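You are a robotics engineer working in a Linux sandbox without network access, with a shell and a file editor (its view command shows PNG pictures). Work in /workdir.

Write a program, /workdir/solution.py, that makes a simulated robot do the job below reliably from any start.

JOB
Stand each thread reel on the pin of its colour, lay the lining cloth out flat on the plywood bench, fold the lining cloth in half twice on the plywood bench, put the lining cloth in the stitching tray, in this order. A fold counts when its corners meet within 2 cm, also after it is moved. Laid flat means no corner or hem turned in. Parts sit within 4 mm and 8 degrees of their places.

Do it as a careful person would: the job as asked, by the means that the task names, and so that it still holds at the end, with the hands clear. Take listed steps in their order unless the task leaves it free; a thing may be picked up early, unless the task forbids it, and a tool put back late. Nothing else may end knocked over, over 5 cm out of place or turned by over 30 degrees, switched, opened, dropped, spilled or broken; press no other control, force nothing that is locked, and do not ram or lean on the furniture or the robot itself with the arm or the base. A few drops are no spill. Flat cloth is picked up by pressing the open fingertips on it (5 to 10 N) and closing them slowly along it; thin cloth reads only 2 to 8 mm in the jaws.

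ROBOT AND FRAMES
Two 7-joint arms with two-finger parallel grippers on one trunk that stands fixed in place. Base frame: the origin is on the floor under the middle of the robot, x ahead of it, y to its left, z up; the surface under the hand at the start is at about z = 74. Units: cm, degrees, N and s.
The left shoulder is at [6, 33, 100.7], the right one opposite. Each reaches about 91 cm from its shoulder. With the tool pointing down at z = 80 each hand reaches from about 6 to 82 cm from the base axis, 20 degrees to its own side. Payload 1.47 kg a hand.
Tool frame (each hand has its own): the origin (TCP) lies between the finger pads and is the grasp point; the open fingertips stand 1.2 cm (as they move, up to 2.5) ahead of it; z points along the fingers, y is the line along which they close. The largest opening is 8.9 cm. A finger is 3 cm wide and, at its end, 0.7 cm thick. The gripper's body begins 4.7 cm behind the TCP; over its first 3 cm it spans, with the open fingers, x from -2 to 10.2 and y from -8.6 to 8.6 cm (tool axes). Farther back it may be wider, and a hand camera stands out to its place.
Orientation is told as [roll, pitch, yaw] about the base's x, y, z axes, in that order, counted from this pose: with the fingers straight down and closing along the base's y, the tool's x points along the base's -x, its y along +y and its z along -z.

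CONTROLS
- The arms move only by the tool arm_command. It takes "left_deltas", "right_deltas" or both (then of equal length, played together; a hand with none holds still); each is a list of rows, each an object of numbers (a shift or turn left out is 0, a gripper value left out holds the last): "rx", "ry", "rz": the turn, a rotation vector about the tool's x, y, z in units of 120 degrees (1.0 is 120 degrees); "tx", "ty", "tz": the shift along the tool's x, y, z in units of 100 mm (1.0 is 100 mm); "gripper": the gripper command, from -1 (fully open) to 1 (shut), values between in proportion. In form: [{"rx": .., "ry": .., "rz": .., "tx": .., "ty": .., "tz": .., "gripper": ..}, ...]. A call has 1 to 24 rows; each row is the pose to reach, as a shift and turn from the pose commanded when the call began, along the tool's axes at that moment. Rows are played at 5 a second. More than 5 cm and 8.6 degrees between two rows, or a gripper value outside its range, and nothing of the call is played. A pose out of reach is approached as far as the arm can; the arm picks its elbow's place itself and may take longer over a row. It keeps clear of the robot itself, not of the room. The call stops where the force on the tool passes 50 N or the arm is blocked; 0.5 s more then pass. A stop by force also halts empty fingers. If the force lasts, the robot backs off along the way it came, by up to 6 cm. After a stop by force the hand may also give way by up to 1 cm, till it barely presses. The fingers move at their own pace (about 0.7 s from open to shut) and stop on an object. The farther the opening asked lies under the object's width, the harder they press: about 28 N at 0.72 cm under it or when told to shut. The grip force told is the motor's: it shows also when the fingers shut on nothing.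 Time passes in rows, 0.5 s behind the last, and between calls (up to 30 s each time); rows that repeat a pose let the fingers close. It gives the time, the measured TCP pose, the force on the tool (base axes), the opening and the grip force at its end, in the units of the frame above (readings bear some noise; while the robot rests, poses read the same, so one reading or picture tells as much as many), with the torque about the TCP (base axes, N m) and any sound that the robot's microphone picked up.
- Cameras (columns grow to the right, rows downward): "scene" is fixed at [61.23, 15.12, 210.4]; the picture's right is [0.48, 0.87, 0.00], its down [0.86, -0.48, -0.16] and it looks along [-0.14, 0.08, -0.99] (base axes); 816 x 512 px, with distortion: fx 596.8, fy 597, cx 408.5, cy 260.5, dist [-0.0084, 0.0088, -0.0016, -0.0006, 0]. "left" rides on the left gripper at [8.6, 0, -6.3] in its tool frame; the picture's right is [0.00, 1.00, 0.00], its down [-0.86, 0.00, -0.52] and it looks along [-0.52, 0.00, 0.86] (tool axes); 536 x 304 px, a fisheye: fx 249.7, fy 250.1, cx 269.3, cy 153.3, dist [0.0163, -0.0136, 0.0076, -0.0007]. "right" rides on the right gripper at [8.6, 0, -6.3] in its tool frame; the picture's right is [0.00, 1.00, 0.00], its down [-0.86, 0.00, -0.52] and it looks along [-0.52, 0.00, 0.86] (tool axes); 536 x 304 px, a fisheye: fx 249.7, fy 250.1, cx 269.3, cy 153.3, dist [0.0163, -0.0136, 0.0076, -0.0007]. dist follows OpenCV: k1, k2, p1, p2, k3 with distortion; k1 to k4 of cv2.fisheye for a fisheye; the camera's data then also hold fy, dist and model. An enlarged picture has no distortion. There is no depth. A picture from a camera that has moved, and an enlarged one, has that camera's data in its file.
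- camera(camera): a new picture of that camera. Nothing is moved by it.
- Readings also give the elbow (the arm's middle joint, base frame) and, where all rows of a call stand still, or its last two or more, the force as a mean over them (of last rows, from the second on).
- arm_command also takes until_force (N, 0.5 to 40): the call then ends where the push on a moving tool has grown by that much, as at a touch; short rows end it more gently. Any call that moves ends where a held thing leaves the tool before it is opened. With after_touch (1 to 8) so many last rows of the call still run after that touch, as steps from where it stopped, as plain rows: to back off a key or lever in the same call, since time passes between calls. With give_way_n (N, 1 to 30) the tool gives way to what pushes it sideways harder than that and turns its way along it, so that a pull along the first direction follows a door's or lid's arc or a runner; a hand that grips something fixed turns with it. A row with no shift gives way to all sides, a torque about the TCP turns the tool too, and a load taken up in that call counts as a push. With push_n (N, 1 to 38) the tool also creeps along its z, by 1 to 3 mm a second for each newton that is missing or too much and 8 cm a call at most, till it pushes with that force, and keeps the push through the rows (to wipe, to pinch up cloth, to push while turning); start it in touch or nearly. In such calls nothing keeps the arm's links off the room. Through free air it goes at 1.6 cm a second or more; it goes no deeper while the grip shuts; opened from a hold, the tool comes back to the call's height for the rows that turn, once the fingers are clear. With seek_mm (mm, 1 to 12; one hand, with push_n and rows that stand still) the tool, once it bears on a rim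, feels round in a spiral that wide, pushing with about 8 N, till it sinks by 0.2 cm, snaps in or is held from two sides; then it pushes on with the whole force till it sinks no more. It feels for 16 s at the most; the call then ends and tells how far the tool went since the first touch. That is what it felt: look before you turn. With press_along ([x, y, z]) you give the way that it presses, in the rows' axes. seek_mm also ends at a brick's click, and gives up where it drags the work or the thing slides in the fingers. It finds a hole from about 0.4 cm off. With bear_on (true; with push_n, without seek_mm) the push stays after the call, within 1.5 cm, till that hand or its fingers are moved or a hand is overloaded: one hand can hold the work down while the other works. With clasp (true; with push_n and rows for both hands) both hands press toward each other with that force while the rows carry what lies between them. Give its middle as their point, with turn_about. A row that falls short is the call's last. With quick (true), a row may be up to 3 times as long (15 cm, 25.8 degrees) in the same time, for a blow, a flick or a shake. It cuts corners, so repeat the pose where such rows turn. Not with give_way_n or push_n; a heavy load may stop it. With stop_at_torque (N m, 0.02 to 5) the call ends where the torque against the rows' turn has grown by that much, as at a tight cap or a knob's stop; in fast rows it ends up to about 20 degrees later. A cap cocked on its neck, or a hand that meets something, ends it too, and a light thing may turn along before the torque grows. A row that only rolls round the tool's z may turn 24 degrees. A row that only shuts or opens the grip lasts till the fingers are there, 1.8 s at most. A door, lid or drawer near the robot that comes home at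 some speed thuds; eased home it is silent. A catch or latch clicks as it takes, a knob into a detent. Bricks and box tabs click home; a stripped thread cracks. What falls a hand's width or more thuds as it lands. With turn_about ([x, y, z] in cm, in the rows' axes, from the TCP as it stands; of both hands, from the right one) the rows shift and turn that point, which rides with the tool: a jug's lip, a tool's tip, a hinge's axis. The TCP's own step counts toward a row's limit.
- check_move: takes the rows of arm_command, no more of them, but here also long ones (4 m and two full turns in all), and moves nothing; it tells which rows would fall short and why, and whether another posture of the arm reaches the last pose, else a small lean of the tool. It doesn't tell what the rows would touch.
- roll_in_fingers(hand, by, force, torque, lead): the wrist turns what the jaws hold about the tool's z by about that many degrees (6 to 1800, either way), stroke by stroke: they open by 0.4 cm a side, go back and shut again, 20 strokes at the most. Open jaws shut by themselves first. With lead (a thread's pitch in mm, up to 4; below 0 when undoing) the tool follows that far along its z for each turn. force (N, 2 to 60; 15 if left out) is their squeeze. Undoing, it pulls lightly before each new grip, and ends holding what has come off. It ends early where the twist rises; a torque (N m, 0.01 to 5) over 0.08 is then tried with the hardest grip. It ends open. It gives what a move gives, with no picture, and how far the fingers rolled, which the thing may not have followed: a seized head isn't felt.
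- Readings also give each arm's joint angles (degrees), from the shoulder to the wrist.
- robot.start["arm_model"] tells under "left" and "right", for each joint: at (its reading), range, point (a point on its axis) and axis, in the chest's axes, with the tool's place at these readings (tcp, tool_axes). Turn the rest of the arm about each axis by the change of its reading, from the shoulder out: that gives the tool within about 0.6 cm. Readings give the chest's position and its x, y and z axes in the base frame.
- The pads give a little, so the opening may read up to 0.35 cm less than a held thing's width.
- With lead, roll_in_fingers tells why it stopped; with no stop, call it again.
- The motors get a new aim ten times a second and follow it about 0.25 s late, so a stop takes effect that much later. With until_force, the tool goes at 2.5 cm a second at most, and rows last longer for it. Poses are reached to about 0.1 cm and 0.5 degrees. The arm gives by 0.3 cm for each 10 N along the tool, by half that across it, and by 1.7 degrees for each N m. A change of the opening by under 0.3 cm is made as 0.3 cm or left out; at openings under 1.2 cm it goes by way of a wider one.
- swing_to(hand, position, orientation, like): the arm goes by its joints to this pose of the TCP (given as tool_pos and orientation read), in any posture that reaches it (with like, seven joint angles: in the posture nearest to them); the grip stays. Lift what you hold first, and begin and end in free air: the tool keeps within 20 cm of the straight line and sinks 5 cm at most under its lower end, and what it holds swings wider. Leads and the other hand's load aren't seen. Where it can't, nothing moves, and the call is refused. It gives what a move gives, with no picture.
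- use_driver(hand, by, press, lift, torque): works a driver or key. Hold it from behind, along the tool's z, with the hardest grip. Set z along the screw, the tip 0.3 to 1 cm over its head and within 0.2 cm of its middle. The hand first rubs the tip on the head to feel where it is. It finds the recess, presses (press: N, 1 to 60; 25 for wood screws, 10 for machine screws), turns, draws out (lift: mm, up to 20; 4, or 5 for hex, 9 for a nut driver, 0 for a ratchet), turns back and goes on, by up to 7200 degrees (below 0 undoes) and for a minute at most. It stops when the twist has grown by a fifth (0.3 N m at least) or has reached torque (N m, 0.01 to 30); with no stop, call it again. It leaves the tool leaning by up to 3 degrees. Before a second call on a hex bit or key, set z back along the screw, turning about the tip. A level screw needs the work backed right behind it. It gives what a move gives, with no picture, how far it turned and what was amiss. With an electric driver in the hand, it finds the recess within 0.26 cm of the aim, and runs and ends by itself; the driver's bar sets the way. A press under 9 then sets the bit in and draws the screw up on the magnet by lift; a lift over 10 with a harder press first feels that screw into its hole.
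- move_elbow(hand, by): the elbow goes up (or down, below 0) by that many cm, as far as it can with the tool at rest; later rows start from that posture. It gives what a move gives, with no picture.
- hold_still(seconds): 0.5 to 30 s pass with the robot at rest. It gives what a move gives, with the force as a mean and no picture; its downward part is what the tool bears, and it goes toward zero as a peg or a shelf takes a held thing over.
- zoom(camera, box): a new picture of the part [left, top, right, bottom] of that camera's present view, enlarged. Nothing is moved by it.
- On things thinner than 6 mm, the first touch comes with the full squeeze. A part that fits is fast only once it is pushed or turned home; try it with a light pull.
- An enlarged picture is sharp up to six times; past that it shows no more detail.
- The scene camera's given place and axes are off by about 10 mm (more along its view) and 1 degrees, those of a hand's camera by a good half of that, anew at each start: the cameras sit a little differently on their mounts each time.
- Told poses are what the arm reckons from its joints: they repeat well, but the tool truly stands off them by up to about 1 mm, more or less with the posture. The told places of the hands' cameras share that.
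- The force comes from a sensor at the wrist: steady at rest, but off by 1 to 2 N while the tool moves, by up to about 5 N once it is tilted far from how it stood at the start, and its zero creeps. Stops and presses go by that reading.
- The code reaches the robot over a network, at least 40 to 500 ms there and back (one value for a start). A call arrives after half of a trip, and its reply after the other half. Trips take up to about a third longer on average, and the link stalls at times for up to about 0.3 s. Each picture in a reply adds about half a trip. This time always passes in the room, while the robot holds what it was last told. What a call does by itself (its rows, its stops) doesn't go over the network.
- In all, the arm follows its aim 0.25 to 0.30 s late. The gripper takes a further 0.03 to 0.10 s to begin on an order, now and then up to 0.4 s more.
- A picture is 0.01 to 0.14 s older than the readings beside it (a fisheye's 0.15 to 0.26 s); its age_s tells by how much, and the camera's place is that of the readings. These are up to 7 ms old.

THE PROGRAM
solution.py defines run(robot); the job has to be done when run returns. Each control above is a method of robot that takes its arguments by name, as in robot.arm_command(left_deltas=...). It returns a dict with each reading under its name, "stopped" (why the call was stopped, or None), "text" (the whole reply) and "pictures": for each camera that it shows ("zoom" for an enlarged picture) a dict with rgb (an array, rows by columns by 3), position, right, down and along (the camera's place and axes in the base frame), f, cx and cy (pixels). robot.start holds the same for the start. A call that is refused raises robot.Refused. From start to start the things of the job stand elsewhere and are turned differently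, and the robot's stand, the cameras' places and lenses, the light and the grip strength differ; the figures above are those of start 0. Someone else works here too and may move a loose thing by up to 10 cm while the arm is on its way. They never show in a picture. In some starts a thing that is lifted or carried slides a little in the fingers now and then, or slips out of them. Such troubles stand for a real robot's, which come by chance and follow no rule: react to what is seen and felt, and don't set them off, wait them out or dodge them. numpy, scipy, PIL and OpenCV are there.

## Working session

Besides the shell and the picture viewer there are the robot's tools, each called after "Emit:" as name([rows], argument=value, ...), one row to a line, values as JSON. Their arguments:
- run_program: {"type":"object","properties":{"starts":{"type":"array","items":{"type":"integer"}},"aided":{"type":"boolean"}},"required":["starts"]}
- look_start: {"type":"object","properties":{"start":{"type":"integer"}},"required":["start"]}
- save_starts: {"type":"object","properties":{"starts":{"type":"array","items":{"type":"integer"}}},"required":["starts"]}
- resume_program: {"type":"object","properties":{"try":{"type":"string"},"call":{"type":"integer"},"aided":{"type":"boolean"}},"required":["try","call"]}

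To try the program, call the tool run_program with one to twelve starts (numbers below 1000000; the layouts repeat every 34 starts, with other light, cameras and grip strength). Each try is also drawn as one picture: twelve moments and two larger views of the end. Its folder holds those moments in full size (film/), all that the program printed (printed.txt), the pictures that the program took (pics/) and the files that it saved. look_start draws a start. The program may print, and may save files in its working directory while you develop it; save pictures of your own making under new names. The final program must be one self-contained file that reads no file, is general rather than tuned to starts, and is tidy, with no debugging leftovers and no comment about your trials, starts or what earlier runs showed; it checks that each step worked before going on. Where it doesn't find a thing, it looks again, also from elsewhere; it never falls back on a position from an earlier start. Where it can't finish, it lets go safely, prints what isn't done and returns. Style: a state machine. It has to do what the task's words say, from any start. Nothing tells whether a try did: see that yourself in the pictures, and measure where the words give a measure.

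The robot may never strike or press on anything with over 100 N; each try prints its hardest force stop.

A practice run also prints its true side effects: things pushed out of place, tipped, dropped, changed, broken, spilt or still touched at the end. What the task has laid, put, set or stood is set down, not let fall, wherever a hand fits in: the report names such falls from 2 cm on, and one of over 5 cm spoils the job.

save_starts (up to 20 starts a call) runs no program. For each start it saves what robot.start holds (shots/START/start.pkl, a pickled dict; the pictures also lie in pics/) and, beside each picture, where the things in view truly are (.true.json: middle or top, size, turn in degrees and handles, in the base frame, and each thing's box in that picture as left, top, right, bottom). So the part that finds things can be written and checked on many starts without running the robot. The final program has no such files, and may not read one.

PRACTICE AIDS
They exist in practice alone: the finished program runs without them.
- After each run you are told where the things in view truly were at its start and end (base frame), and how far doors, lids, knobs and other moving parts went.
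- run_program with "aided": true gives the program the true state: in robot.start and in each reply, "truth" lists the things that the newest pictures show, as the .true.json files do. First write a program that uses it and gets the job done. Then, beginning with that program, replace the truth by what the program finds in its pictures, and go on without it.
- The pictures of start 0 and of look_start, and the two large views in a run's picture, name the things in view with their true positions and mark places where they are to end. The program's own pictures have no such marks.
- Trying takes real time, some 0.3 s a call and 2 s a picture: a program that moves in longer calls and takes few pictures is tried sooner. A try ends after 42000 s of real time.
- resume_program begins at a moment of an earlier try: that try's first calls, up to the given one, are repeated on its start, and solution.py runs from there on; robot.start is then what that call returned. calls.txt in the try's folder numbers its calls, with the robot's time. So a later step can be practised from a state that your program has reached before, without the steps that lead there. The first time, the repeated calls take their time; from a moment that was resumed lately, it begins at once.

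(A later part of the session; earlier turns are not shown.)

```bash
cd /workdir; cat src/h_cloth.py
```

```text
# ---------------------------------------------------------------- states: the cloth

PINCH_OPENING, CORNER_INSET = 5.5, 2.0
ARM_GIVE = 0.04  # cm for each newton
TOUCH = 15.0  # N, ends a move that meets something unforeseen
CLOTH_AREA = CLOTH_SIDES[0] * CLOTH_SIDES[1]
HANDY_PLACE = (43.0, 0.0)  # where both hands work best side by side or one behind the other
P = dict(op=8.0, force=14.0, farforce=12.0, eased=2.8, inset=0.8, rise=0.8, lower=1.0, drags=(4.0, 5.0), stagger=0.5,
         draped=True, dridge=True, dop=7.0, dinset=1.0, ddepth=4.5, dforce=12.0, deased=2.5, edge=1.0, depth=4.0, height=2.5, slack=0.8, gates=(0.9, 1.3, 1.3, 2.0))


@dataclass(frozen=True)
class Pinch:
    """Both fingers pressed on the cloth, to meet at a spot. They move evenly, or one is the anchor
    on the spot while the other sweeps toward it. At the opening "eased" they leave the bench and
    shut on the ridge they have raised: pressed further, they would drag only the top one of several layers."""
    spot: np.ndarray
    sweep: np.ndarray
    opening: float
    force: float = 10.0
    anchored: bool = False
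    eased: float = 0.5
    most_tilt: float = 42.0

    def pose(self, turn, opening, z):
        return turn.touching(at(self.spot - self.anchored * opening / 2 * self.sweep, z), opening)

    @property
    def bite(self):
        """How far the cloth reaches up between the shut fingers."""
        return (self.opening - self.eased) / 2 + 0.25


def side_middles(corners):
    return (corners + np.roll(corners, -1, 0)) / 2


def rectangle(low, high):
    return np.array([low, (high[0], low[1]), high, (low[0], high[1])], float)


def filling(low, high):
    """Points all over a rectangle."""
    return np.stack(np.meshgrid(*np.linspace(low, high, 15).T), -1).reshape(-1, 2)


def trail(hang, first, last):
    """Runs and heights by which a hanging cloth is begun to be laid down: it is dragged when its
    hem first touches, so that this trails, and again at last."""
    touch = hang + first + last
    return [(touch + 1.5, hang + 1.5), (touch - 1.5, hang - 1.5), (touch - 1.5 - first, hang - 3.5)]


def drape(hang, edge):
    """The same for a cloth that is let down beyond the bench's edge and drawn up over it."""
    return [(edge + 2.5, hang + 2.0), (edge + 2.5, hang - 5.5), (edge - 0.45 * hang, 0.58 * hang)]


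def distinct(frames, costs, count):
    """The numbers of the cheapest frames that differ from each other."""
    best = []
    for k in np.argsort(costs)[:600]:
        if len(best) < count and all(length(frames[k].centre - frames[b].centre) + abs(frames[k].yaw - frames[b].yaw) / 4 > 3.2 for b in best):
            best.append(k)
    return best


def legs(routes, first, last=None):
    """The key poses of routes, as legs for all their hands."""
    return [{route.hand: route.keys[k] for route in routes} for k in range(len(routes[0].keys))[first:last]]


def cheapest(plans):
    return min(filter(None, plans), key=total_price, default=[])


class ClothStates:
    """The states that lay the cloth out, fold it and put it in the tray."""

    def begin_cloth(self):
        self.place.heap = []
        self.fallback = self.recover_cloth
        return self.look_at_cloth

    def look_at_cloth(self):
        """Tells from the cloth's outline how far the job has come, and so what is next."""
        self.cloth = self.place.cloth_outline()
        if self.overhangs():
            return self.draw_back
        in_tray = self.folds == 2 and self.place.in_tray(self.cloth.rim)
        seen = self.folds_seen(in_tray)
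        if seen is None or seen > self.folds:
            return self.lift_cloth
        self.folds, self.cloth_steps, self.lifted_area = seen, seen + 1 + (in_tray and seen == 2), 0.0
        return (self.fold_once, self.fold_again, self.drag_to_tray, None)[self.cloth_steps - 1]

    def overhangs(self):
        """Whether the cloth lies spread, with a hem at the bench's front edge."""
        at_edge = (self.cloth.rim[:, 0] < self.place.corner[0] + 1.5).sum() * self.cloth.STEP
        self.tries["draws"] = self.tries["draws"] + 1 if at_edge > 8.0 and self.cloth.area > 0.7 * CLOTH_AREA else 0
        return 0 < self.tries["draws"] < 3

    def folds_seen(self, in_tray):
        """How often the cloth is neatly folded, 0 if it lies flat; None if it is neither."""
        sides = self.cloth.sides
        for halved in itertools.product((0, 1), (0, 1)):
            folds = sum(halved)
            wanted = np.tile(np.divide(CLOTH_SIDES, np.exp2(halved)), 2)
            off = min(np.abs(np.roll(sides, k) - wanted).max() for k in (0, 1))
            if max(off, self.cloth.unevenness) < P["gates"][folds + (in_tray and folds == 2)]:
                return folds
        return None

    # Taking hold of it and letting go.

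    def cloth_routes(self, options, **how):
        if not all(options.values()):
            return []
        if len(options) == 1:
            how["other"] = self.place.parking(OTHER[next(iter(options))]).postures
        return self.body.routes_together(options, PINCH_OPENING, self.place.blocks(), **how)

    def pinch_options(self, hand, pinches, outboard, onward):
        """The ways to take one of some pinches and go on, best with the camera outboard; onward
        yields costs and further poses for a pinch and a turn of the tool."""
        grips = []
        tilts = [tilt for tilt in (0, 7, -7, 16, -16, 28, -28, 42, -42) if abs(tilt) <= pinches[0].most_tilt]
        for (rank, pinch), side, tilt in itertools.product(enumerate(pinches), (90, -90), tilts):
            heading = bearing(pinch.sweep) + side
            turn = self.body.arm[hand].unwound(Pose.tilted(at(pinch.spot, BENCH_Z), heading, tilt))
            grip = pinch.pose(turn, pinch.opening, BENCH_Z)
            grips.append((abs(tilt) + 40 * rank + 10 * (way(heading) @ outboard < 0), [grip.at_height(TRAVEL_Z), grip], (pinch, turn)))
        clear = [route.keys for route in self.body.routes(hand, grips, PINCH_OPENING, self.place.blocks()) if route.room > 0]
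        grips = sorted((grip for grip in grips if any(grip[1] is keys for keys in clear)), key=lambda grip: grip[0])
        return [(cost + more, keys + poses, note) for cost, keys, note in grips[:9] for more, poses in onward(*note)]

    def press(self, grips, openings):
        """Puts the fingers down on the cloth. grips: for each hand a pinch and the turn of the
        tool. Returns the poses last aimed at, and the height to which each hand has to go for its force."""
        body = self.body

        def poses(heights):
            return {hand: pinch.pose(turn, openings[hand], heights[hand]) for hand, (pinch, turn) in grips.items()}

        if any(body.pose(hand).tips[2] > BENCH_Z + 3.0 for hand in grips):
            body.move({**poses(dict.fromkeys(grips, BENCH_Z + 1.8)), "open": openings}, until_force=TOUCH)
        free, heights = {hand: body.force(hand)[2] for hand in grips}, dict.fromkeys(grips, BENCH_Z - 0.1)
        body.move(poses(heights), speed=4.0)
        for again in (True, False):
            aims, pushes = poses(heights), {hand: body.force(hand)[2] - free[hand] for hand in grips}
            heights = {hand: heights[hand] - ARM_GIVE * max(pinch.force - pushes[hand], -10.0) for hand, (pinch, _) in grips.items()}
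            if not again or all(pushes[hand] > pinch.force / 2 for hand, (pinch, _) in grips.items()):
                return aims, heights
            body.check(body.play({hand: [(pose, None)] for hand, pose in poses(heights).items()}, aims))

    def pinch(self, grips):
        """Presses the open fingers on the cloth, shuts them along the bench and eases off."""
        aims, heights = self.press(grips, {hand: pinch.opening for hand, (pinch, _) in grips.items()})
        count = round(1.5 + 1.6 * max(pinch.opening - pinch.eased for pinch, _ in grips.values()))
        tracks = {}
        for hand, (pinch, turn) in grips.items():
            steps = [(opening, heights[hand]) for opening in (pinch.opening, *np.linspace(pinch.opening, pinch.eased, count))]
            steps += [(max(pinch.eased - by, 0.0), BENCH_Z + (P["rise"] if pinch.eased > 1.0 else 0.2)) for by in (0.8, 2.0, 4.0, 4.0)]
            tracks[hand] = [(pinch.pose(turn, opening, z), opening) for opening, z in steps]
        self.holding = {**self.holding, **grips}
        self.body.check(self.body.play(tracks, aims))
        self.note_holds()

    def note_holds(self):
        self.holding = {hand: grip for hand, grip in self.holding.items() if self.body.opening(hand) > 0.05}

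    def approach(self, routes):
        """Goes to the beginning of routes and on down toward the cloth."""
        for hand in set(HANDS) - {route.hand for route in routes}:
            self.place.park(hand)
        for route in sorted(routes, key=lambda route: -route.keys[0].pos[0]):
            self.place.go(route)
        self.body.move({**{route.hand: route.keys[1].raised(7.0) for route in routes},
                        "open": {route.hand: route.note[0].opening for route in routes}})

    def take(self, routes):
        """Pinches the cloth at the beginning of routes. Returns whether all hands hold it."""
        self.approach(routes)
        self.pinch({route.hand: route.note for route in routes})
        return len(self.holding) == len(routes)

    def spread(self, grips):
        """Presses the shut fingers down and opens them along the bench, which draws flat what they held."""
        aims, heights = self.press(grips, dict.fromkeys(grips, 0.0))
        tracks = {}
        for hand, (pinch, turn) in grips.items():
            z = heights[hand]
            steps = [(opening, z) for opening in (0.0, *np.linspace(1.3, pinch.opening, 9))]
            steps += [(pinch.opening, height) for height in (z, z + 1.0, *np.linspace(z + 4.0, TRAVEL_Z - 2.0, 4))]
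            tracks[hand] = [(pinch.pose(turn, opening, height), opening) for opening, height in steps]
        self.holding = {}
        self.body.check(self.body.play(tracks, aims))

    def release(self, down, opened, opening):
        """Opens the fingers slowly on their way from one pose to another, and takes them up."""
        self.holding = {}
        self.body.check(self.body.play({hand: [(down[hand].blend(pose, t), opening * t) for t in (*np.linspace(0.3, 1.0, 5), 1.0, 1.0)]
                                        for hand, pose in opened.items()}))
        self.body.move({**{hand: pose.raised(5.0) for hand, pose in opened.items()}, "speed": 6.0},
                       {hand: pose.at_height(TRAVEL_Z) for hand, pose in opened.items()})

    def trailing(self, hand, goal, back, turn, runs, lean, opening):
        """The poses to lower a hanging cloth by runs and heights to a goal, so that it trails out behind, and to leave it."""
        *high, low, down = [at(goal + run * back, BENCH_Z + height) for run, height in runs]
        poses = [self.body.arm[hand].reaching(point, turn.heading, turn.lean) for point in high]
        turn = turn.leaning(lean * back)
        opened = turn.touching(down - at((opening / 2 - 0.75) * back, 0.0), opening)
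        return poses + [turn.touching(low), turn.touching(down), opened, opened.at_height(TRAVEL_Z)]

    def trail_down(self, routes, speed):
        """Follows routes that end by trailing, till the fingers are down."""
        *hung, touch, drag, low, down, _, _ = legs(routes, 2)
        self.body.move(*hung, {"wait": 1.0}, speed=1.4 * speed)
        self.body.move(touch, drag, low, speed=speed)
        self.body.move(down, until_force=TOUCH)

    # Laying it out.

    def places_to_lay(self, width, aheads=(3.0, 5.5, 8.0, 11.0, 14.0), yaws=range(-20, 21, 4)):
        """Frames for the cloth's near edge, some way ahead of the bench's, between tray and board; the best first."""
        place = self.place
        shape = filling((0.0, -width / 2), (CLOTH_SIDES[int(width < np.mean(CLOTH_SIDES))], width / 2))
        frames = [Frame(place.corner + [ahead, aside], yaw) for ahead in aheads for aside in np.arange(45.0, 95.0) for yaw in yaws]
        points = np.array([frame.place(shape) for frame in frames])
        free = place.bare(np.maximum(points, place.corner + [7.0 * (min(aheads) < 3.0), 0.0])).min(1)
        costs = (5 * np.maximum(3.0 - free, 0) - 0.3 * np.minimum(free, 7.0) + 0.3 * np.abs(points[..., 0].min(1) - 29.0)
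                 + np.array([abs(frame.yaw) / 5 + abs(frame.centre[1]) / 10 for frame in frames]))
        return [frames[k] for k in distinct(frames, costs, 12)]

    def lift_routes(self, tips, hang, backward):
        """Routes on which hands sweep up tips of the cloth and hold it up between them over a place.
        Unless it may be backward, the hem that they have swept up ends facing the robot."""
        points = {hand: tip.point for hand, tip in tips.items()}
        middle = self.cloth.rim.mean(0)
        chords = {hand: points.get(OTHER[hand], middle) - points[hand] for hand in tips}
        width = np.clip(length(chords["left"]) - 5.0, 17.0, 30.0) if len(tips) == 2 else 0.0
        options = {}
        for hand, tip in tips.items():
            toward = 1 if (tip.ways[0] - tip.ways[1]) @ chords[hand] > 0 else -1
            along = tip.ways[toward < 0]
            swing = wrap(-90 * SIDE[hand] - bearing(chords[hand])) + wrap(bearing(chords[hand]) - bearing(along))
            end = hang + [0.0, SIDE[hand] * width / 2]
            turned = width / 2 * unit(unit(-chords[hand]) + [0.0, SIDE[hand]])
            midway = (np.mean(list(points.values()), 0) + hang) / 2 + turned

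            def onward(pinch, turn, arm=self.body.arm[hand], swing=swing * (width > 0), midway=midway, end=end):
                for lean in (0.0, 25.0):
                    yield lean / 5, [turn.touching(at(pinch.spot, BENCH_Z + 9.0)),
                                     arm.reaching(at(midway, 102.0), turn.heading + swing / 2, lean * way(arm.outward(midway))),
                                     arm.reaching(at(end, 122.0), turn.heading + swing, lean * way(arm.outward(end)))]

            inward = toward * across(along)
            if width and way(bearing(inward) + swing)[0] < 0 and not backward:
                return []
            pinches = [Pinch(tip.point + (CORNER_INSET + skew / 40) * along + P["depth"] * inward, way(skew) @ [inward, along], P["depth"] + 1.5, anchored=True)
                       for skew in (0.0, 40.0)]
            options[hand] = self.pinch_options(hand, pinches, -np.add(*tip.ways), onward)
        return self.cloth_routes(options)

    def lift_choices(self):
        """Yields lists of ways to take the cloth, the best first: by two tips, or else by one. A cloth
        that is nearly flat is best taken by another hem than last time."""
        cloth, stuck = self.cloth, self.tries["stuck"] % 4
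        spread = cloth.area > 0.8 * CLOTH_AREA
        wanted = [180.0] if self.laid_away else [0.0] if stuck == 2 else [90.0, -90.0, 180.0][:2 + (cloth.area < 0.9 * CLOTH_AREA and not stuck)]

        def worth(pair):
< truncated lines 275-312 >
...RNER_INSET
        span = CLOTH_SIDES[int(hem < np.mean(CLOTH_SIDES))]
        back, hang = frame.axes[0] * (-1 if away else 1), span - 2.3 + 4.0 * (hem < 32.0)
        options = {}
        for hand in self.holding:
            arm, here = self.body.arm[hand], self.body.pose(hand)
            goal = frame.place([span - 3.0 if away else 3.0, SIDE[hand] * width / 2])
            options[hand] = []
            runs = trail(hang, *drags) if drags else drape(hang, (self.place.corner[0] - goal[0]) / back[0])
            runs += [(4.0, P["height"] + 1.5), (0.0, P["height"])]
            for lean, aside in itertools.product((0, 14, -14, 28, -28, 42, -42, 56), (0, 20, -20)):
                turn = Pose(here.pos, here.heading + frame.yaw, tuple(lean * way(arm.outward(goal)) + aside * frame.axes[1]))
                options[hand].append((abs(lean) + abs(aside), [here, here, *self.trailing(hand, goal, back, turn, runs, 0.0, 6.0)]))
        return options

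    def lay_cloth(self):
        """Lowers the hanging cloth while drawing it along, so that the side that was up stays up. One
        of two hems hangs free over the bench's front edge, where it falls open. If no way is known,
        the arms follow the plainest as well as they can."""
        body = self.body
        self.note_holds()
        if not self.holding:
            return self.recover_cloth
        for hand in set(HANDS) - set(self.holding):
            self.place.park(hand)
        held = length(body.pose("left").tips - body.pose("right").tips) - P["slack"] if len(self.holding) == 2 else 0.0
        hem = np.clip(held + 2 * CORNER_INSET, *CLOTH_SIDES)
        backward = sum(way(bearing(pinch.sweep) + body.pose(hand).heading - turn.heading)[0] for hand, (pinch, turn) in self.holding.items()) < 0
        frames = self.places_to_lay(hem)
        widths = sorted({min(held, side + 1.0 - 2 * CORNER_INSET) for side in CLOTH_SIDES}, reverse=True)
        ways = [(frame, widths[0], backward, None if backward else (6.0, 3.0)) for ahead in ((4.0, 6.0) if backward else (-2.0, -1.0, 0.0))
                if held > 29.0 for frame in self.places_to_lay(hem, [ahead], (-4, 0, 4))[:2]]
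        ways += [(frame, width, away, drags) for width in widths for away in (backward, not backward) for frame in frames[:6]
                 for drags in ((6.0, 3.0), (4.0, 0.0))]
        routes = next(filter(None, (self.cloth_routes(self.lay_options(*how), onward=True) for how in ways)), None)
        if not routes:
            plainest = self.lay_options(frames[0], widths[-1], False, (4.0, 0.0))
            routes = [Route(hand, options[0][1], None, 0.0, 0.0) for hand, options in plainest.items()]
        self.laid_away = routes[0].keys[-3].tips[0] > routes[0].keys[-4].tips[0]
        self.trail_down(routes, 16.0)
        self.holding = {}
        body.move({"open": {route.hand: 6.0 for route in routes}, "wait": 0.6})
        body.move(*legs(routes, -2))
        return self.look_at_cloth

    def draw_back(self):
        """Presses on the far corners and slides the cloth back onto the bench: a hem that has hung free trails out flat."""
        corners, sides = self.cloth.corners, self.cloth.sides
        k = int(np.argmax(side_middles(corners)[:, 0]))
        along = unit(corners[k - 3] - corners[k])
        outward = -across(along)
        span = CLOTH_SIDES[int(sides[k] < np.mean(CLOTH_SIDES))]
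        slide = (self.place.corner[0] + 4.0 - (corners[[k, k - 3]] - span * outward)[:, 0].min()) * unit(outward + way(0.0))

        def onward(pinch, turn):
            end = pinch.pose(turn, 0.0, BENCH_Z).shifted(slide)
            yield 0.0, [end, end.at_height(TRAVEL_Z)]

        options = {}
        for hand, corner, inward in zip(HANDS, corners[[k - 3, k]], (-along, along)):
            spot = corner + 4.5 * inward - 3.0 * outward
            options[hand] = self.pinch_options(hand, [Pinch(spot, sweep, 0.0, 7.0) for sweep in (along, outward)], outward, onward)
        routes = self.cloth_routes(options)
        if not routes:
            return self.lift_cloth
        self.approach(routes)
        aims, heights = self.press({route.hand: route.note for route in routes}, dict.fromkeys(HANDS, 0.0))
        shares = np.linspace(0.0, 1.0, round(2 + length(slide) / 1.2))
        self.body.check(self.body.play({hand: [(aim.shifted(at(share * slide, heights[hand] - BENCH_Z)), 0.0) for share in (*shares, 1.0)]
                                        for hand, aim in aims.items()}, aims))
        self.body.move(*legs(routes, -1))
        return self.look_at_cloth

    # Folding it.

    def middle_line(self, heading):
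        """The ends of the cloth's middle line that runs some way, and half the size that it has when folded there."""
        middles, sides = side_middles(self.cloth.corners), self.cloth.sides
        k = int(np.argmin(middles @ heading))
        return middles[[k, k - 2]], np.array([length(middles[k] - middles[k - 2]) / 2, (sides[k] + sides[k - 2]) / 8])

    def places_for_fold(self, half, landing, yaws, cost):
        """The best frames for the folded cloth. A frame's x runs along the fold and its y toward the
        hems, behind which there has to be some room for their landing."""
        place = self.place
        frames = [Frame(place.corner + [ahead, aside], yaw) for ahead in np.arange(12.0, 42.0, 2.0)
                  for aside in np.arange(45.0, 100.0, 2.0) for yaw in yaws]
        shape = filling(-half - [0.0, 3.0], half + [0.0, landing])
        free = place.bare(np.array([frame.place(shape) for frame in frames])).min(1)
        frames = list(itertools.compress(frames, free > -2.0))
        costs = 8 * np.maximum(2.5 - free[free > -2.0], 0) + [cost(frame) for frame in frames]
        return [frames[k] for k in distinct(frames, costs, 12)]

    def hang_routes(self, pinches, frame, half, draped):
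        """Routes for both hands to take two pinches, hang the cloth up by them and lay it down in a frame."""
        middle, back, plans = np.mean([pinch.spot for pinch in pinches], 0), frame.axes[1], []
        hang, goal = 2 * half[1] - pinches[0].bite + 0.5 - P["lower"] * self.folds * (not draped), frame.centre - (half[1] - pinches[0].bite) * back
        for pair in (pinches, pinches[::-1]):
            lie = bearing(pair[0].spot - pair[1].spot)
            swing = wrap(frame.yaw % 180 - lie) if draped else wrap(2 * (frame.yaw - lie)) / 2
            if abs(swing) > 130.0:
                continue
            options = {}
            for hand, pinch in zip(HANDS, pair):
                end = Frame(goal, swing).place(pinch.spot - middle)
                runs = drape(hang, (self.place.corner[0] - end[0]) / back[0]) if draped else trail(hang, *P["drags"])
                runs += [(P["drags"][1] + 3.0, 3.4), (0.0, 0.5)]
                midway = Frame((middle + goal + 12.0 * back) / 2, swing / 2).place(pinch.spot - middle)

                def onward(pinch, turn, hand=hand, end=end, runs=runs, midway=midway, swing=swing):
                    up = [self.body.arm[hand].reaching(at(point, BENCH_Z + hang + 2.0), tool.heading, tool.lean)
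                          for point, tool in ((pinch.spot, turn), (midway, turn.turned(swing / 2, turn.pos)))[:1 + (abs(swing) > 45.0)]]
                    for lean in (20.0, 10.0):
                        yield 20.0 - lean, up + self.trailing(hand, end, back, turn.turned(swing, turn.pos), runs, lean, 3.5)

                options[hand] = self.pinch_options(hand, [pinch], pinch.spot - middle, onward)
            plans.append(self.cloth_routes(options))
        return cheapest(plans)

    def fold(self, plans):
        """Follows the first plan that has routes: hung up by the ends of its middle line, the cloth falls into halves."""
        routes = next(filter(None, plans), None)
        self.tries["pinches"] += 1
        if not routes or self.tries["pinches"] > 3:
            self.tries["pinches"] = 0
            return self.lift_cloth
        if not self.take(routes) or max(map(self.body.opening, HANDS)) > 0.8:
            self.spread({route.hand: route.note for route in routes})
            return self.look_at_cloth
        self.folds, self.tries["pinches"] = self.folds + 1, 0
        self.crease = unit((routes[0].keys[-3].tips - routes[0].keys[-4].tips)[:2])
        self.trail_down(routes, 10.0)
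        self.release(*legs(routes, -3, -1), 3.5)
        return self.look_at_cloth

    def fold_once(self):
        """The first fold runs across the bench; if possible the hems are drawn up over its front edge."""
        ends, half = self.middle_line(way(90.0))
        line = unit(ends[1] - ends[0])
        pinches = [Pinch(end + side * CORNER_INSET * line + P["stagger"] / 2 * across(line), across(line), 5.0) for end, side in zip(ends, (1, -1))]

        def cost(frame):
            return length((frame.centre - HANDY_PLACE) * [1.0, 0.5]) + abs(wrap(2 * frame.yaw - 180.0)) / 6

        return self.fold(self.hang_routes(pinches, frame, half, draped)
                         for draped, landing, yaws in ((True, 1.0, range(74, 107, 8)), (False, 9.0, range(-90, 91, 180)))
                         for frame in self.places_for_fold(half, landing, yaws, cost))

    def fold_again(self):
        """The second fold is laid to face the tray. On the strip's open side the fingers press hard, to raise both layers."""
        ends, half = self.middle_line(self.crease)
        line = unit(ends[1] - ends[0])
        pinches = [Pinch(end + inset * line, across(line), P["op"], force, eased=P["eased"], most_tilt=tilt)
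                   for end, inset, force, tilt in zip(ends, (P["inset"], -CORNER_INSET), (P["force"], P["farforce"]), (7, 42))]

        def cost(frame):
            turn, *_ = self.entries(frame.place([0.0, -half[1]]), -frame.axes[1])[0]
            return turn / 3 + abs(wrap(4 * (frame.yaw - bearing(line)))) / 12 + length(frame.centre - HANDY_PLACE) / 2

        ways = [(True, 1.0, range(66, 99, 8)), (False, 9.0, bearing(line) + np.add.outer((0, 180), range(-30, 31, 10)).ravel())]
        frames = [(frame, draped) for draped, landing, yaws in ways[::1 if P["draped"] else -1] for frame in self.places_for_fold(half, landing, yaws, cost)]
        return self.fold(self.hang_routes(pinches, frame, half, draped) for foresight in (True, False) for frame, draped in frames
                         if not foresight or self.drag_routes(frame.place(rectangle(-half, half)), 0))

    # Putting it away.

    def entries(self, spot, forward):
        """For the tray's sides: how much a drag from a spot has to turn to come in there, the way out
        over that side, the point outside it to come by, and the side's number; the least turn first."""
        tray, found = self.place.tray, []
        for quarter in range(4):
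            back = way(tray.yaw + 90 * quarter)
            gate = tray.place(TRAY_BAY) + (BAY_TO_OUTSIDE[quarter] + 5.5) * back
            chord = bearing(gate - spot)
            turn = abs(wrap(chord - bearing(forward))) + abs(wrap(bearing(-back) - chord))
            found.append((turn + 20.0 * (quarter == 1), back, gate, quarter))
        return sorted(found, key=lambda entry: entry[0])

    def drag_routes(self, corners, k):
        """Routes for a hand to take the folded cloth at the middle of a side and drag it over the tray's rim."""
        inward, bay, DRAG_DEPTH = across(unit(corners[k - 3] - corners[k])), self.place.tray.place(TRAY_BAY), P["ddepth"]
        pinch = Pinch(side_middles(corners)[k] + DRAG_DEPTH * inward, inward, DRAG_DEPTH + 1.5, P["dforce"], True, P["deased"], 16.0)
        if P["dridge"]:
            DRAG_DEPTH = P["dinset"]
            pinch = Pinch(side_middles(corners)[k] + DRAG_DEPTH * inward, across(inward), P["dop"], P["dforce"], eased=P["deased"], most_tilt=16.0)
        span = length(side_middles(corners)[k - 2] - side_middles(corners)[k])
        for turning_needed, back, gate, quarter in self.entries(pinch.spot, -inward):
            half, over = TRAY_BAY_HALF[quarter % 2], (SEATED_TOP_Z if quarter == 1 else TRAY_RIM_Z) + 6.5
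            goal = bay - (half - DRAG_DEPTH - min(3.0, 2 * half - span - 2.5)) * back
            third = length(gate - pinch.spot) / 3
            curve = BPoly(np.array([pinch.spot, pinch.spot - third * inward, gate + third * back, gate])[:, None], [0.0, 1.0])
            path = [(curve(t), BENCH_Z + z, unit(curve(t, 1))) for t, z in zip(np.linspace(0.2, 1.0, 5), (4.0, 4.0, 4.0, 7.0, 10.0))]
            path += [(gate - 7.0 * back, over, -back), (bay + (half - 3.5) * back, over, -back), (goal + 3.0 * back, TRAY_FLOOR_Z + 5.0, -back),
                     (goal - 0.5 * back, TRAY_FLOOR_Z + 4.5, -back), (goal, TRAY_FLOOR_Z + 0.7, -back)]

            def onward(_, turn, path=path, goal=goal, back=back):
                poses = [turn.leaning(-15.0 * inward * pinch.anchored).touching(at(pinch.spot - 0.5 * inward, BENCH_Z + 2.5))]
                for point, z, forward in path:
                    leaning = turn.turned(wrap(bearing(forward) - bearing(-inward)), turn.pos).leaning((30.0 if pinch.anchored else 15.0) * forward)
                    poses.append(leaning.touching(at(point, z)))
                opened = poses[-1].touching(at(goal - 2.2 * back * pinch.anchored, TRAY_FLOOR_Z + 0.7), 5.0)
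                yield 0.0, poses + [opened, opened.at_height(TRAVEL_Z)]

            routes = turning_needed < 130 and cheapest(
                self.cloth_routes({hand: self.pinch_options(hand, [pinch], way(0.0), onward)}) for hand in HANDS)
            if routes:
                return routes
        return []

    def drag_to_tray(self):
        """Drags the folded cloth by its last fold, so that it hangs no more than the rim demands."""
        corners = self.cloth.corners
        routes = self.drag_routes(corners, int(np.argmax(side_middles(corners) @ self.crease)))
        if not routes:
            return self.lift_cloth
        if not self.take(routes):
            raise Setback("the lining cloth is not in the fingers")
        up, *along, down, opened, _ = legs(routes, 2)
        self.body.move({**up, "speed": 6.0}, *along, speed=9.0)
        self.body.move(down, until_force=TOUCH)
        self.release(down, opened, 5.0)
        return self.look_at_cloth

    def recover_cloth(self):
        """After a setback: a hanging cloth is laid down, a low one let go; then hands up and another look."""
        body = self.body
        self.note_holds()
        self.tries["hanging"] += 1
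        if any(body.pose(hand).pos[2] > TRAVEL_Z for hand in self.holding) and self.tries["hanging"] % 3:
            return self.lay_cloth
        if self.holding:
            body.attempt({hand: body.pose(hand).at_height(BENCH_Z + 4.0) for hand in self.holding}, until_force=8)
        body.move({"open": dict.fromkeys(HANDS, PINCH_OPENING), "wait": 0.6})
        self.holding = {}
        for hand in HANDS:
            body.withdraw(hand, TRAVEL_Z, self.place.blocks())
        return self.look_at_cloth
```

```bash
cd /workdir; sed -n 272,316p src/h_cloth.py; cat src/c_body.py
```

```text
        wanted = [180.0] if self.laid_away else [0.0] if stuck == 2 else [90.0, -90.0, 180.0][:2 + (cloth.area < 0.9 * CLOTH_AREA and not stuck)]

        def worth(pair):
            side = unit(pair[0].point + pair[1].point - 2 * cloth.rim.mean(0))
            return cloth.worth(*pair) * (1.6 + stuck if spread and any(side @ way(angle) > 0.7 for angle in wanted) else 1.0)

        pairs = sorted(((a, b) for a, b in itertools.combinations(cloth.tips, 2) if length(a.point - b.point) > 17), key=worth, reverse=True)
        for pair in pairs[:8] if spread else pairs[stuck // 2:8 * (stuck < 3)]:
            yield [dict(zip(HANDS, pair)), dict(zip(HANDS, pair[::-1]))]
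        for tip in sorted(cloth.tips, key=lambda tip: -tip.quality):
            yield [{hand: tip} for hand in HANDS]

    def lift_cloth(self):
        """Takes the cloth by what look like the ends of an edge, holds it up and stretches it."""
        body = self.body
        self.tries["stuck"] = 0 if self.cloth.area > 1.04 * self.lifted_area else self.tries["stuck"] + 1
        self.folds, self.cloth_steps, self.lifted_area = 0, 0, self.cloth.area
        hang = self.places_to_lay(CLOTH_SIDES[0])[0].place([24.0, 0.0])
        routes = next(filter(None, (cheapest(self.lift_routes(tips, hang, backward) for tips in ways)
                                    for ways in self.lift_choices() for backward in (False, True))), None)
        if not routes:
            raise Setback("no hand can take the lining cloth")
        if not self.take(routes):
            missed = {route.hand: route.note for route in routes if route.hand not in self.holding}
            body.move({hand: body.pose(hand).raised(4.0) for hand in missed})
            self.pinch({hand: (replace(pinch, spot=pinch.spot + 2.0 * unit(self.cloth.rim.mean(0) - pinch.spot)), turn)
                        for hand, (pinch, turn) in missed.items()})
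        if len(self.holding) < len(routes):
            raise Setback("the lining cloth is not in the fingers")
        body.move(*legs(routes, 2))
        for route in routes:
            body.raise_elbow(route.hand)
        if len(routes) == 2:
            spare = (np.hypot(*CLOTH_SIDES) - 6.0 - length(routes[0].keys[-1].tips - routes[1].keys[-1].tips)) / 2
            body.attempt({route.hand: route.keys[-1].shifted([0.0, SIDE[route.hand] * spare]) for route in routes}, until_force=2.5)
        return self.lay_cloth

    def lay_options(self, frame, width, away, drags):
        """For each holding hand, the ways to trail the cloth out in a frame, away from the robot or
        toward it. Without drags it is draped over the bench's edge."""
        hem = width + 2 * CORNER_INSET
        span = CLOTH_SIDES[int(hem < np.mean(CLOTH_SIDES))]
        back, hang = frame.axes[0] * (-1 if away else 1), span - 2.3 + 4.0 * (hem < 32.0)
        options = {}
        for hand in self.holding:


# ---------------------------------------------------------------- motion

SWIVELS = (0.0, -25.0, 25.0)


class Setback(Exception):
    """A step has not gone as planned; the state machine looks again and decides anew."""


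class NoWay(Setback):
    """An arm can't get where it should; it has touched nothing."""


def block(centre, half=(0.0, 0.0), top=300.0, bottom=0.0, yaw=0.0, rounding=0.0):
    """An upright obstacle: a box in the plan, grown by rounding."""
    return [centre[0], centre[1], *half, *way(yaw), rounding, bottom, top]


def gaps(points, blocks):
    """The distance of each point from the nearest block; below zero inside."""
    nearest = np.full(points.shape[:-1], np.inf)
    for x, y, half_x, half_y, c, s, rounding, bottom, top in blocks:
        dx, dy = points[..., 0] - x, points[..., 1] - y
        a, b = np.abs(c * dx + s * dy) - half_x, np.abs(c * dy - s * dx) - half_y
        side = np.hypot(np.maximum(a, 0), np.maximum(b, 0)) + np.minimum(np.maximum(a, b), 0) - rounding
        over = np.maximum(points[..., 2] - top, bottom - points[..., 2])
        gap = np.hypot(np.maximum(side, 0), np.maximum(over, 0)) + np.minimum(np.maximum(side, over), 0)
        nearest = np.minimum(nearest, gap)
    return nearest


def apart(balls, other_balls):
    """The room to spare between the balls of the two arms, for each pair of postures."""
    (middles, radii), (others, other_radii) = balls, other_balls
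    squares = (np.square(middles).sum(2)[:, :, None] + np.square(others).sum(2)[:, None]
               - 2 * middles @ others.transpose(0, 2, 1))
    return (np.sqrt(np.maximum(squares, 0)) - radii[:, None] - other_radii).min((1, 2)) - 2.0


def between(keys, counts):
    """The poses along key poses, so many to each leg."""
    return [a.blend(b, k / n) for a, b, n in zip(keys, keys[1:], counts) for k in range(1, n + 1)]


def steps_needed(a, b, shift, turn):
    turned = abs(b.heading - a.heading) + length(np.subtract(b.lean, a.lean))
    return max(1, math.ceil(max(length(b.pos - a.pos) / shift, turned / turn)))


def leg_counts(options):
    """How many poses each leg needs to be checked at, whichever of the options is taken."""
    return np.max([[steps_needed(a, b, 4.0, 12.0) for a, b in zip(keys, keys[1:])]
                   for _, keys, *_ in options], 0).astype(int)


@dataclass
class Route:
    """Key poses for a hand, the postures along them, and the least room to spare in cm."""
    hand: str
    keys: list
    postures: np.ndarray
    room: float
    cost: float
    note: object = None

    @property
    def price(self):
        return self.cost + 40 * max(0.0, 1.0 - self.room)


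def total_price(routes):
    return sum(route.price for route in routes)


class Body:
    """The two arms: their readings, and moves that keep clear of the blocks around them."""

    MARGINS = np.repeat([2.0, 0.7, 0.1], [len(ARM_BALLS), len(HAND_BALLS), 2 * len(FINGER_BALLS)])

    def __init__(self, robot):
        self.robot = robot
        self.readings = dict(robot.start)
        self.arm = {h: Arm(h, robot.start["chest position"]) for h in HANDS}

    def call(self, control, **arguments):
        reply = getattr(self.robot, control)(**arguments)
        self.readings.update(reply)
        return reply

    @staticmethod
    def check(reply):
        if reply["stopped"]:
            raise Setback(reply["stopped"])

    def opening(self, hand):
        return self.readings[hand + "_width"]

    def force(self, hand):
        return np.array(self.readings[hand + "_ft_force"])

    def joints(self, hand):
        return np.array(self.readings[hand + "_joint angles"], float)

    def pose(self, hand):
        """The measured pose; its heading is unwound as the wrist joint is."""
        turn = Rotation.from_euler("xyz", self.readings[hand + "_orientation"], degrees=True)
        pose = Pose.from_axes(self.readings[hand + "_tool_pos"], turn.as_matrix() * [-1.0, 1.0, -1.0])
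        return self.arm[hand].unwound(pose, self.joints(hand)[6])

    # Planning.

    def room(self, hand, postures, opening, blocks, other=None):
        """For each posture, the room to spare among blocks and beside the other arm's postures."""
        middles, radii = self.arm[hand].balls(postures.reshape(-1, 7), opening)
        spare = gaps(middles, blocks) - radii - self.MARGINS
        solid = len(ARM_BALLS) + len(HAND_BALLS)
        above = middles[:, :solid, 2] - BENCH_Z - (radii + self.MARGINS)[:solid]
        hand_and_upper_arm = ((middles[:, len(ARM_BALLS):], radii[len(ARM_BALLS):]), (middles[:, :UPPER_ARM], radii[:UPPER_ARM]))
        room = np.min([spare.min(1), above.min(1), apart(*hand_and_upper_arm) + 1.0], 0)
        if other is not None:
            room = np.minimum(room, apart((middles, radii), self.arm[OTHER[hand]].balls(other.reshape(-1, 7), opening)))
        return room.reshape(postures.shape[:-1])

    def routes(self, hand, options, opening, blocks, other=None, counts=None, onward=False):
        """The routes for those options that a hand can follow, from any posture or onward from its
        present one. An option is a cost, a list of key poses and perhaps a note."""
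        arm = self.arm[hand]
        if onward:
            swivels, first = np.zeros(len(options)), np.tile(self.joints(hand), (len(options), 1))
        else:
            swivels = np.repeat(SWIVELS, len(options))
            first, reached = arm.solve([option[1][0] for option in options] * len(SWIVELS), swivels)
            options = list(itertools.compress(options * len(SWIVELS), reached))
            swivels, first = swivels[reached], first[reached]
        if not options:
            return []
        counts = leg_counts(options) if counts is None else counts
        postures, kept = arm.follow(first, [between(option[1], counts) for option in options])
        if not kept.any():
            return []
        rooms = self.room(hand, postures[kept], opening, blocks, other).min(1)
        return [Route(hand, options[k][1], postures[k], room, options[k][0] + abs(swivels[k]) / 10, *options[k][2:])
                for k, room in zip(np.flatnonzero(kept), rooms)]

    def clear_route(self, hand, options, opening, blocks, **how):
        """The cheapest route with room to spare, or None."""
        options = sorted(options, key=lambda option: option[0])
        for first in range(0, len(options), 40):
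            routes = [r for r in self.routes(hand, options[first:first + 40], opening, blocks, **how) if r.room > 0]
            if routes:
                return min(routes, key=lambda route: route.price)
        return None

    def best_route(self, hand, options, opening, blocks):
        """The same beside the other arm as it stands; there has to be one."""
        route = self.clear_route(hand, options, opening, blocks, other=self.joints(OTHER[hand]))
        if route is None:
            raise NoWay(f"no clear route for the {hand} hand")
        return route

    def routes_together(self, options, opening, blocks, **how):
        """The cheapest routes that hands can follow in step, given options for each; none if there are none."""
        counts = leg_counts(itertools.chain(*options.values()))
        choices = []
        for hand in sorted(options, reverse=True):
            choices.append([route for route in self.routes(hand, options[hand], opening, blocks, counts=counts, **how)
                            if route.room > 0])
            if not choices[-1]:
                return []
        balls = {id(route): self.arm[route.hand].balls(route.postures, opening) for route in itertools.chain(*choices)}
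        for routes in sorted(itertools.product(*choices), key=total_price)[:400]:
            first = routes[0]
            if all(apart(balls[id(first)], balls[id(route)]).min() > 0 for route in routes[1:]):
                return list(routes)
        return []

    def swing_room(self, hand, starts, ends, blocks):
        """The room to spare along swings between postures."""
        shares = np.linspace(0.0, 1.0, 17)[:, None]
        postures = starts[:, None] * (1 - shares) + ends[:, None] * shares
        return self.room(hand, postures, self.opening(hand), blocks, self.joints(OTHER[hand]))

    # Moving.

    def swing(self, hand, posture, splits=3):
        """Goes to a posture by the joints, in parts if the tool would stray far from a straight line."""
        arm = self.arm[hand]
        postures = np.linspace(self.joints(hand), posture, 9)
        pos, axes = arm.tool(*arm.links(postures))
        strays = length(pos - np.linspace(pos[0], pos[-1], 9)).max() > 19 or pos[:, 2].min() < pos[::8, 2].min() - 4
        if not (strays and splits):
            orientation = Rotation.from_matrix(axes[-1] * [-1.0, 1.0, -1.0]).as_euler("xyz", degrees=True)
            try:
                return self.check(self.call("swing_to", hand=hand, position=pos[-1].tolist(),
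                                            orientation=orientation.tolist(), like=posture.tolist()))
            except self.robot.Refused as refusal:
                if not splits:
                    raise NoWay(str(refusal)) from refusal
        self.swing(hand, postures[4], splits - 1)
        return self.swing(hand, posture, splits - 1)

    def travel(self, route, blocks):
        """Swings a hand to the beginning of a route, by way of another posture if need be."""
        hand, arm = route.hand, self.arm[route.hand]
        start, end = self.joints(hand)[None], route.postures[:1]
        direct = self.swing_room(hand, start, end, blocks)[0]
        needed = min(direct[0] - 0.5, direct[-1] - 0.5, 0.0)
        if direct.min() < needed:
            here, there = self.pose(hand), route.keys[0]
            poses = [here.blend(there, t).shifted([ahead, aside, up]) for aside in (0.0, -12.0)
                     for ahead in (0.0, 10.0, -12.0) for up in (4.0, 10.0, -5.0, 18.0) for t in (0.5, 0.0, 1.0)]
            stops, reached = arm.solve(poses * len(SWIVELS), np.repeat(SWIVELS, len(poses)))
            followed, kept = arm.follow(start.repeat(len(poses), 0), [between([here, pose], [8]) for pose in poses])
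            stops, reached = np.vstack([stops, followed[:, -1]]), np.concatenate([reached, kept])
            room = np.minimum(self.swing_room(hand, start, stops, blocks), self.swing_room(hand, stops, end, blocks))
            room = np.where(reached, np.minimum(room.min(1), needed), -np.inf)
            if max(room.max(), direct.min()) < needed - 1.0:
                raise NoWay(f"no clear way for the {hand} arm")
            if room.max() > direct.min():
                self.swing(hand, stops[room.argmax()])
        self.swing(hand, end[0])

    def raise_elbow(self, hand):
        """Brings an elbow that has drifted aside back up; the tool stays where it is."""
        if abs(self.joints(hand)[2]) > 25.0:
            with suppress(self.robot.Refused):
                self.call("move_elbow", hand=hand, by=12.0)

    def withdraw(self, hand, height, blocks):
        """Takes a hand up to a height, by the way that leaves most room."""
        here = self.pose(hand)
        ends = [here.at_height(max(height, here.pos[2])).shifted(by) for by in [(0.0, 0.0), *5.0 * spokes(8)]]
        starts = np.tile(self.joints(hand), (len(ends), 1))
        postures, kept = self.arm[hand].follow(starts, [between([here, end], [6]) for end in ends])
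        room = self.room(hand, postures, self.opening(hand), blocks, self.joints(OTHER[hand]))
        self.attempt({hand: ends[np.argmax(np.minimum(room, 0.0).mean(1) + kept)]}, speed=12.0)

    def play(self, tracks, aims=None, **options):
        """Plays lists of (pose, opening), a list for each hand, and returns the last reply. Hands
        that press on something go on from the aims that they were last given."""
        count = len(next(iter(tracks.values())))
        aims = aims or {h: self.pose(h) for h in tracks}
        for first in range(0, count, 24):
            rows = {h + "_deltas": self.rows(t[first - 1][0] if first else aims[h], t[first:first + 24])
                    for h, t in tracks.items()}
            reply = self.call("arm_command", **rows, **options)
            if reply["stopped"]:
                break
        return reply

    @staticmethod
    def rows(now, track):
        back = now.axes.T
        rows = []
        for pose, opening in track:
            shift = back @ (pose.pos - now.pos) / 10.0
            turn = Rotation.from_matrix(back @ pose.axes).as_rotvec(degrees=True) / 120.0
            row = dict(zip(("tx", "ty", "tz", "rx", "ry", "rz"), map(float, (*shift, *turn))))
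            if opening is not None:
                row["gripper"] = float(np.clip(1.0 - 2.0 * opening / MAX_OPENING, -1.0, 1.0))
            rows.append(row)
        return rows

    def attempt(self, *legs, speed=22.0, **options):
        """Goes through legs and returns the last reply. A leg maps hands to poses and may hold
        "speed" (cm/s), "open" (hands to openings) and "wait" (seconds at its end)."""
        hands = [h for h in HANDS if any(h in leg or h in leg.get("open", {}) for leg in legs)]
        last = {h: self.pose(h) for h in hands}
        tracks = {h: [] for h in hands}
        for leg in legs:
            goal = {h: leg.get(h, last[h]) for h in hands}
            count = max(steps_needed(last[h], goal[h], leg.get("speed", speed) / 5.0, 7.5) for h in hands)
            for h in hands:
                poses = between([last[h], goal[h]], [count]) + [goal[h]] * round(5 * leg.get("wait", 0))
                tracks[h] += [(pose, leg.get("open", {}).get(h)) for pose in poses]
            last = goal
        return self.play(tracks, **options)

    def move(self, *legs, **options):
        """The same for a move that must not be stopped."""
        self.check(self.attempt(*legs, **options))
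```

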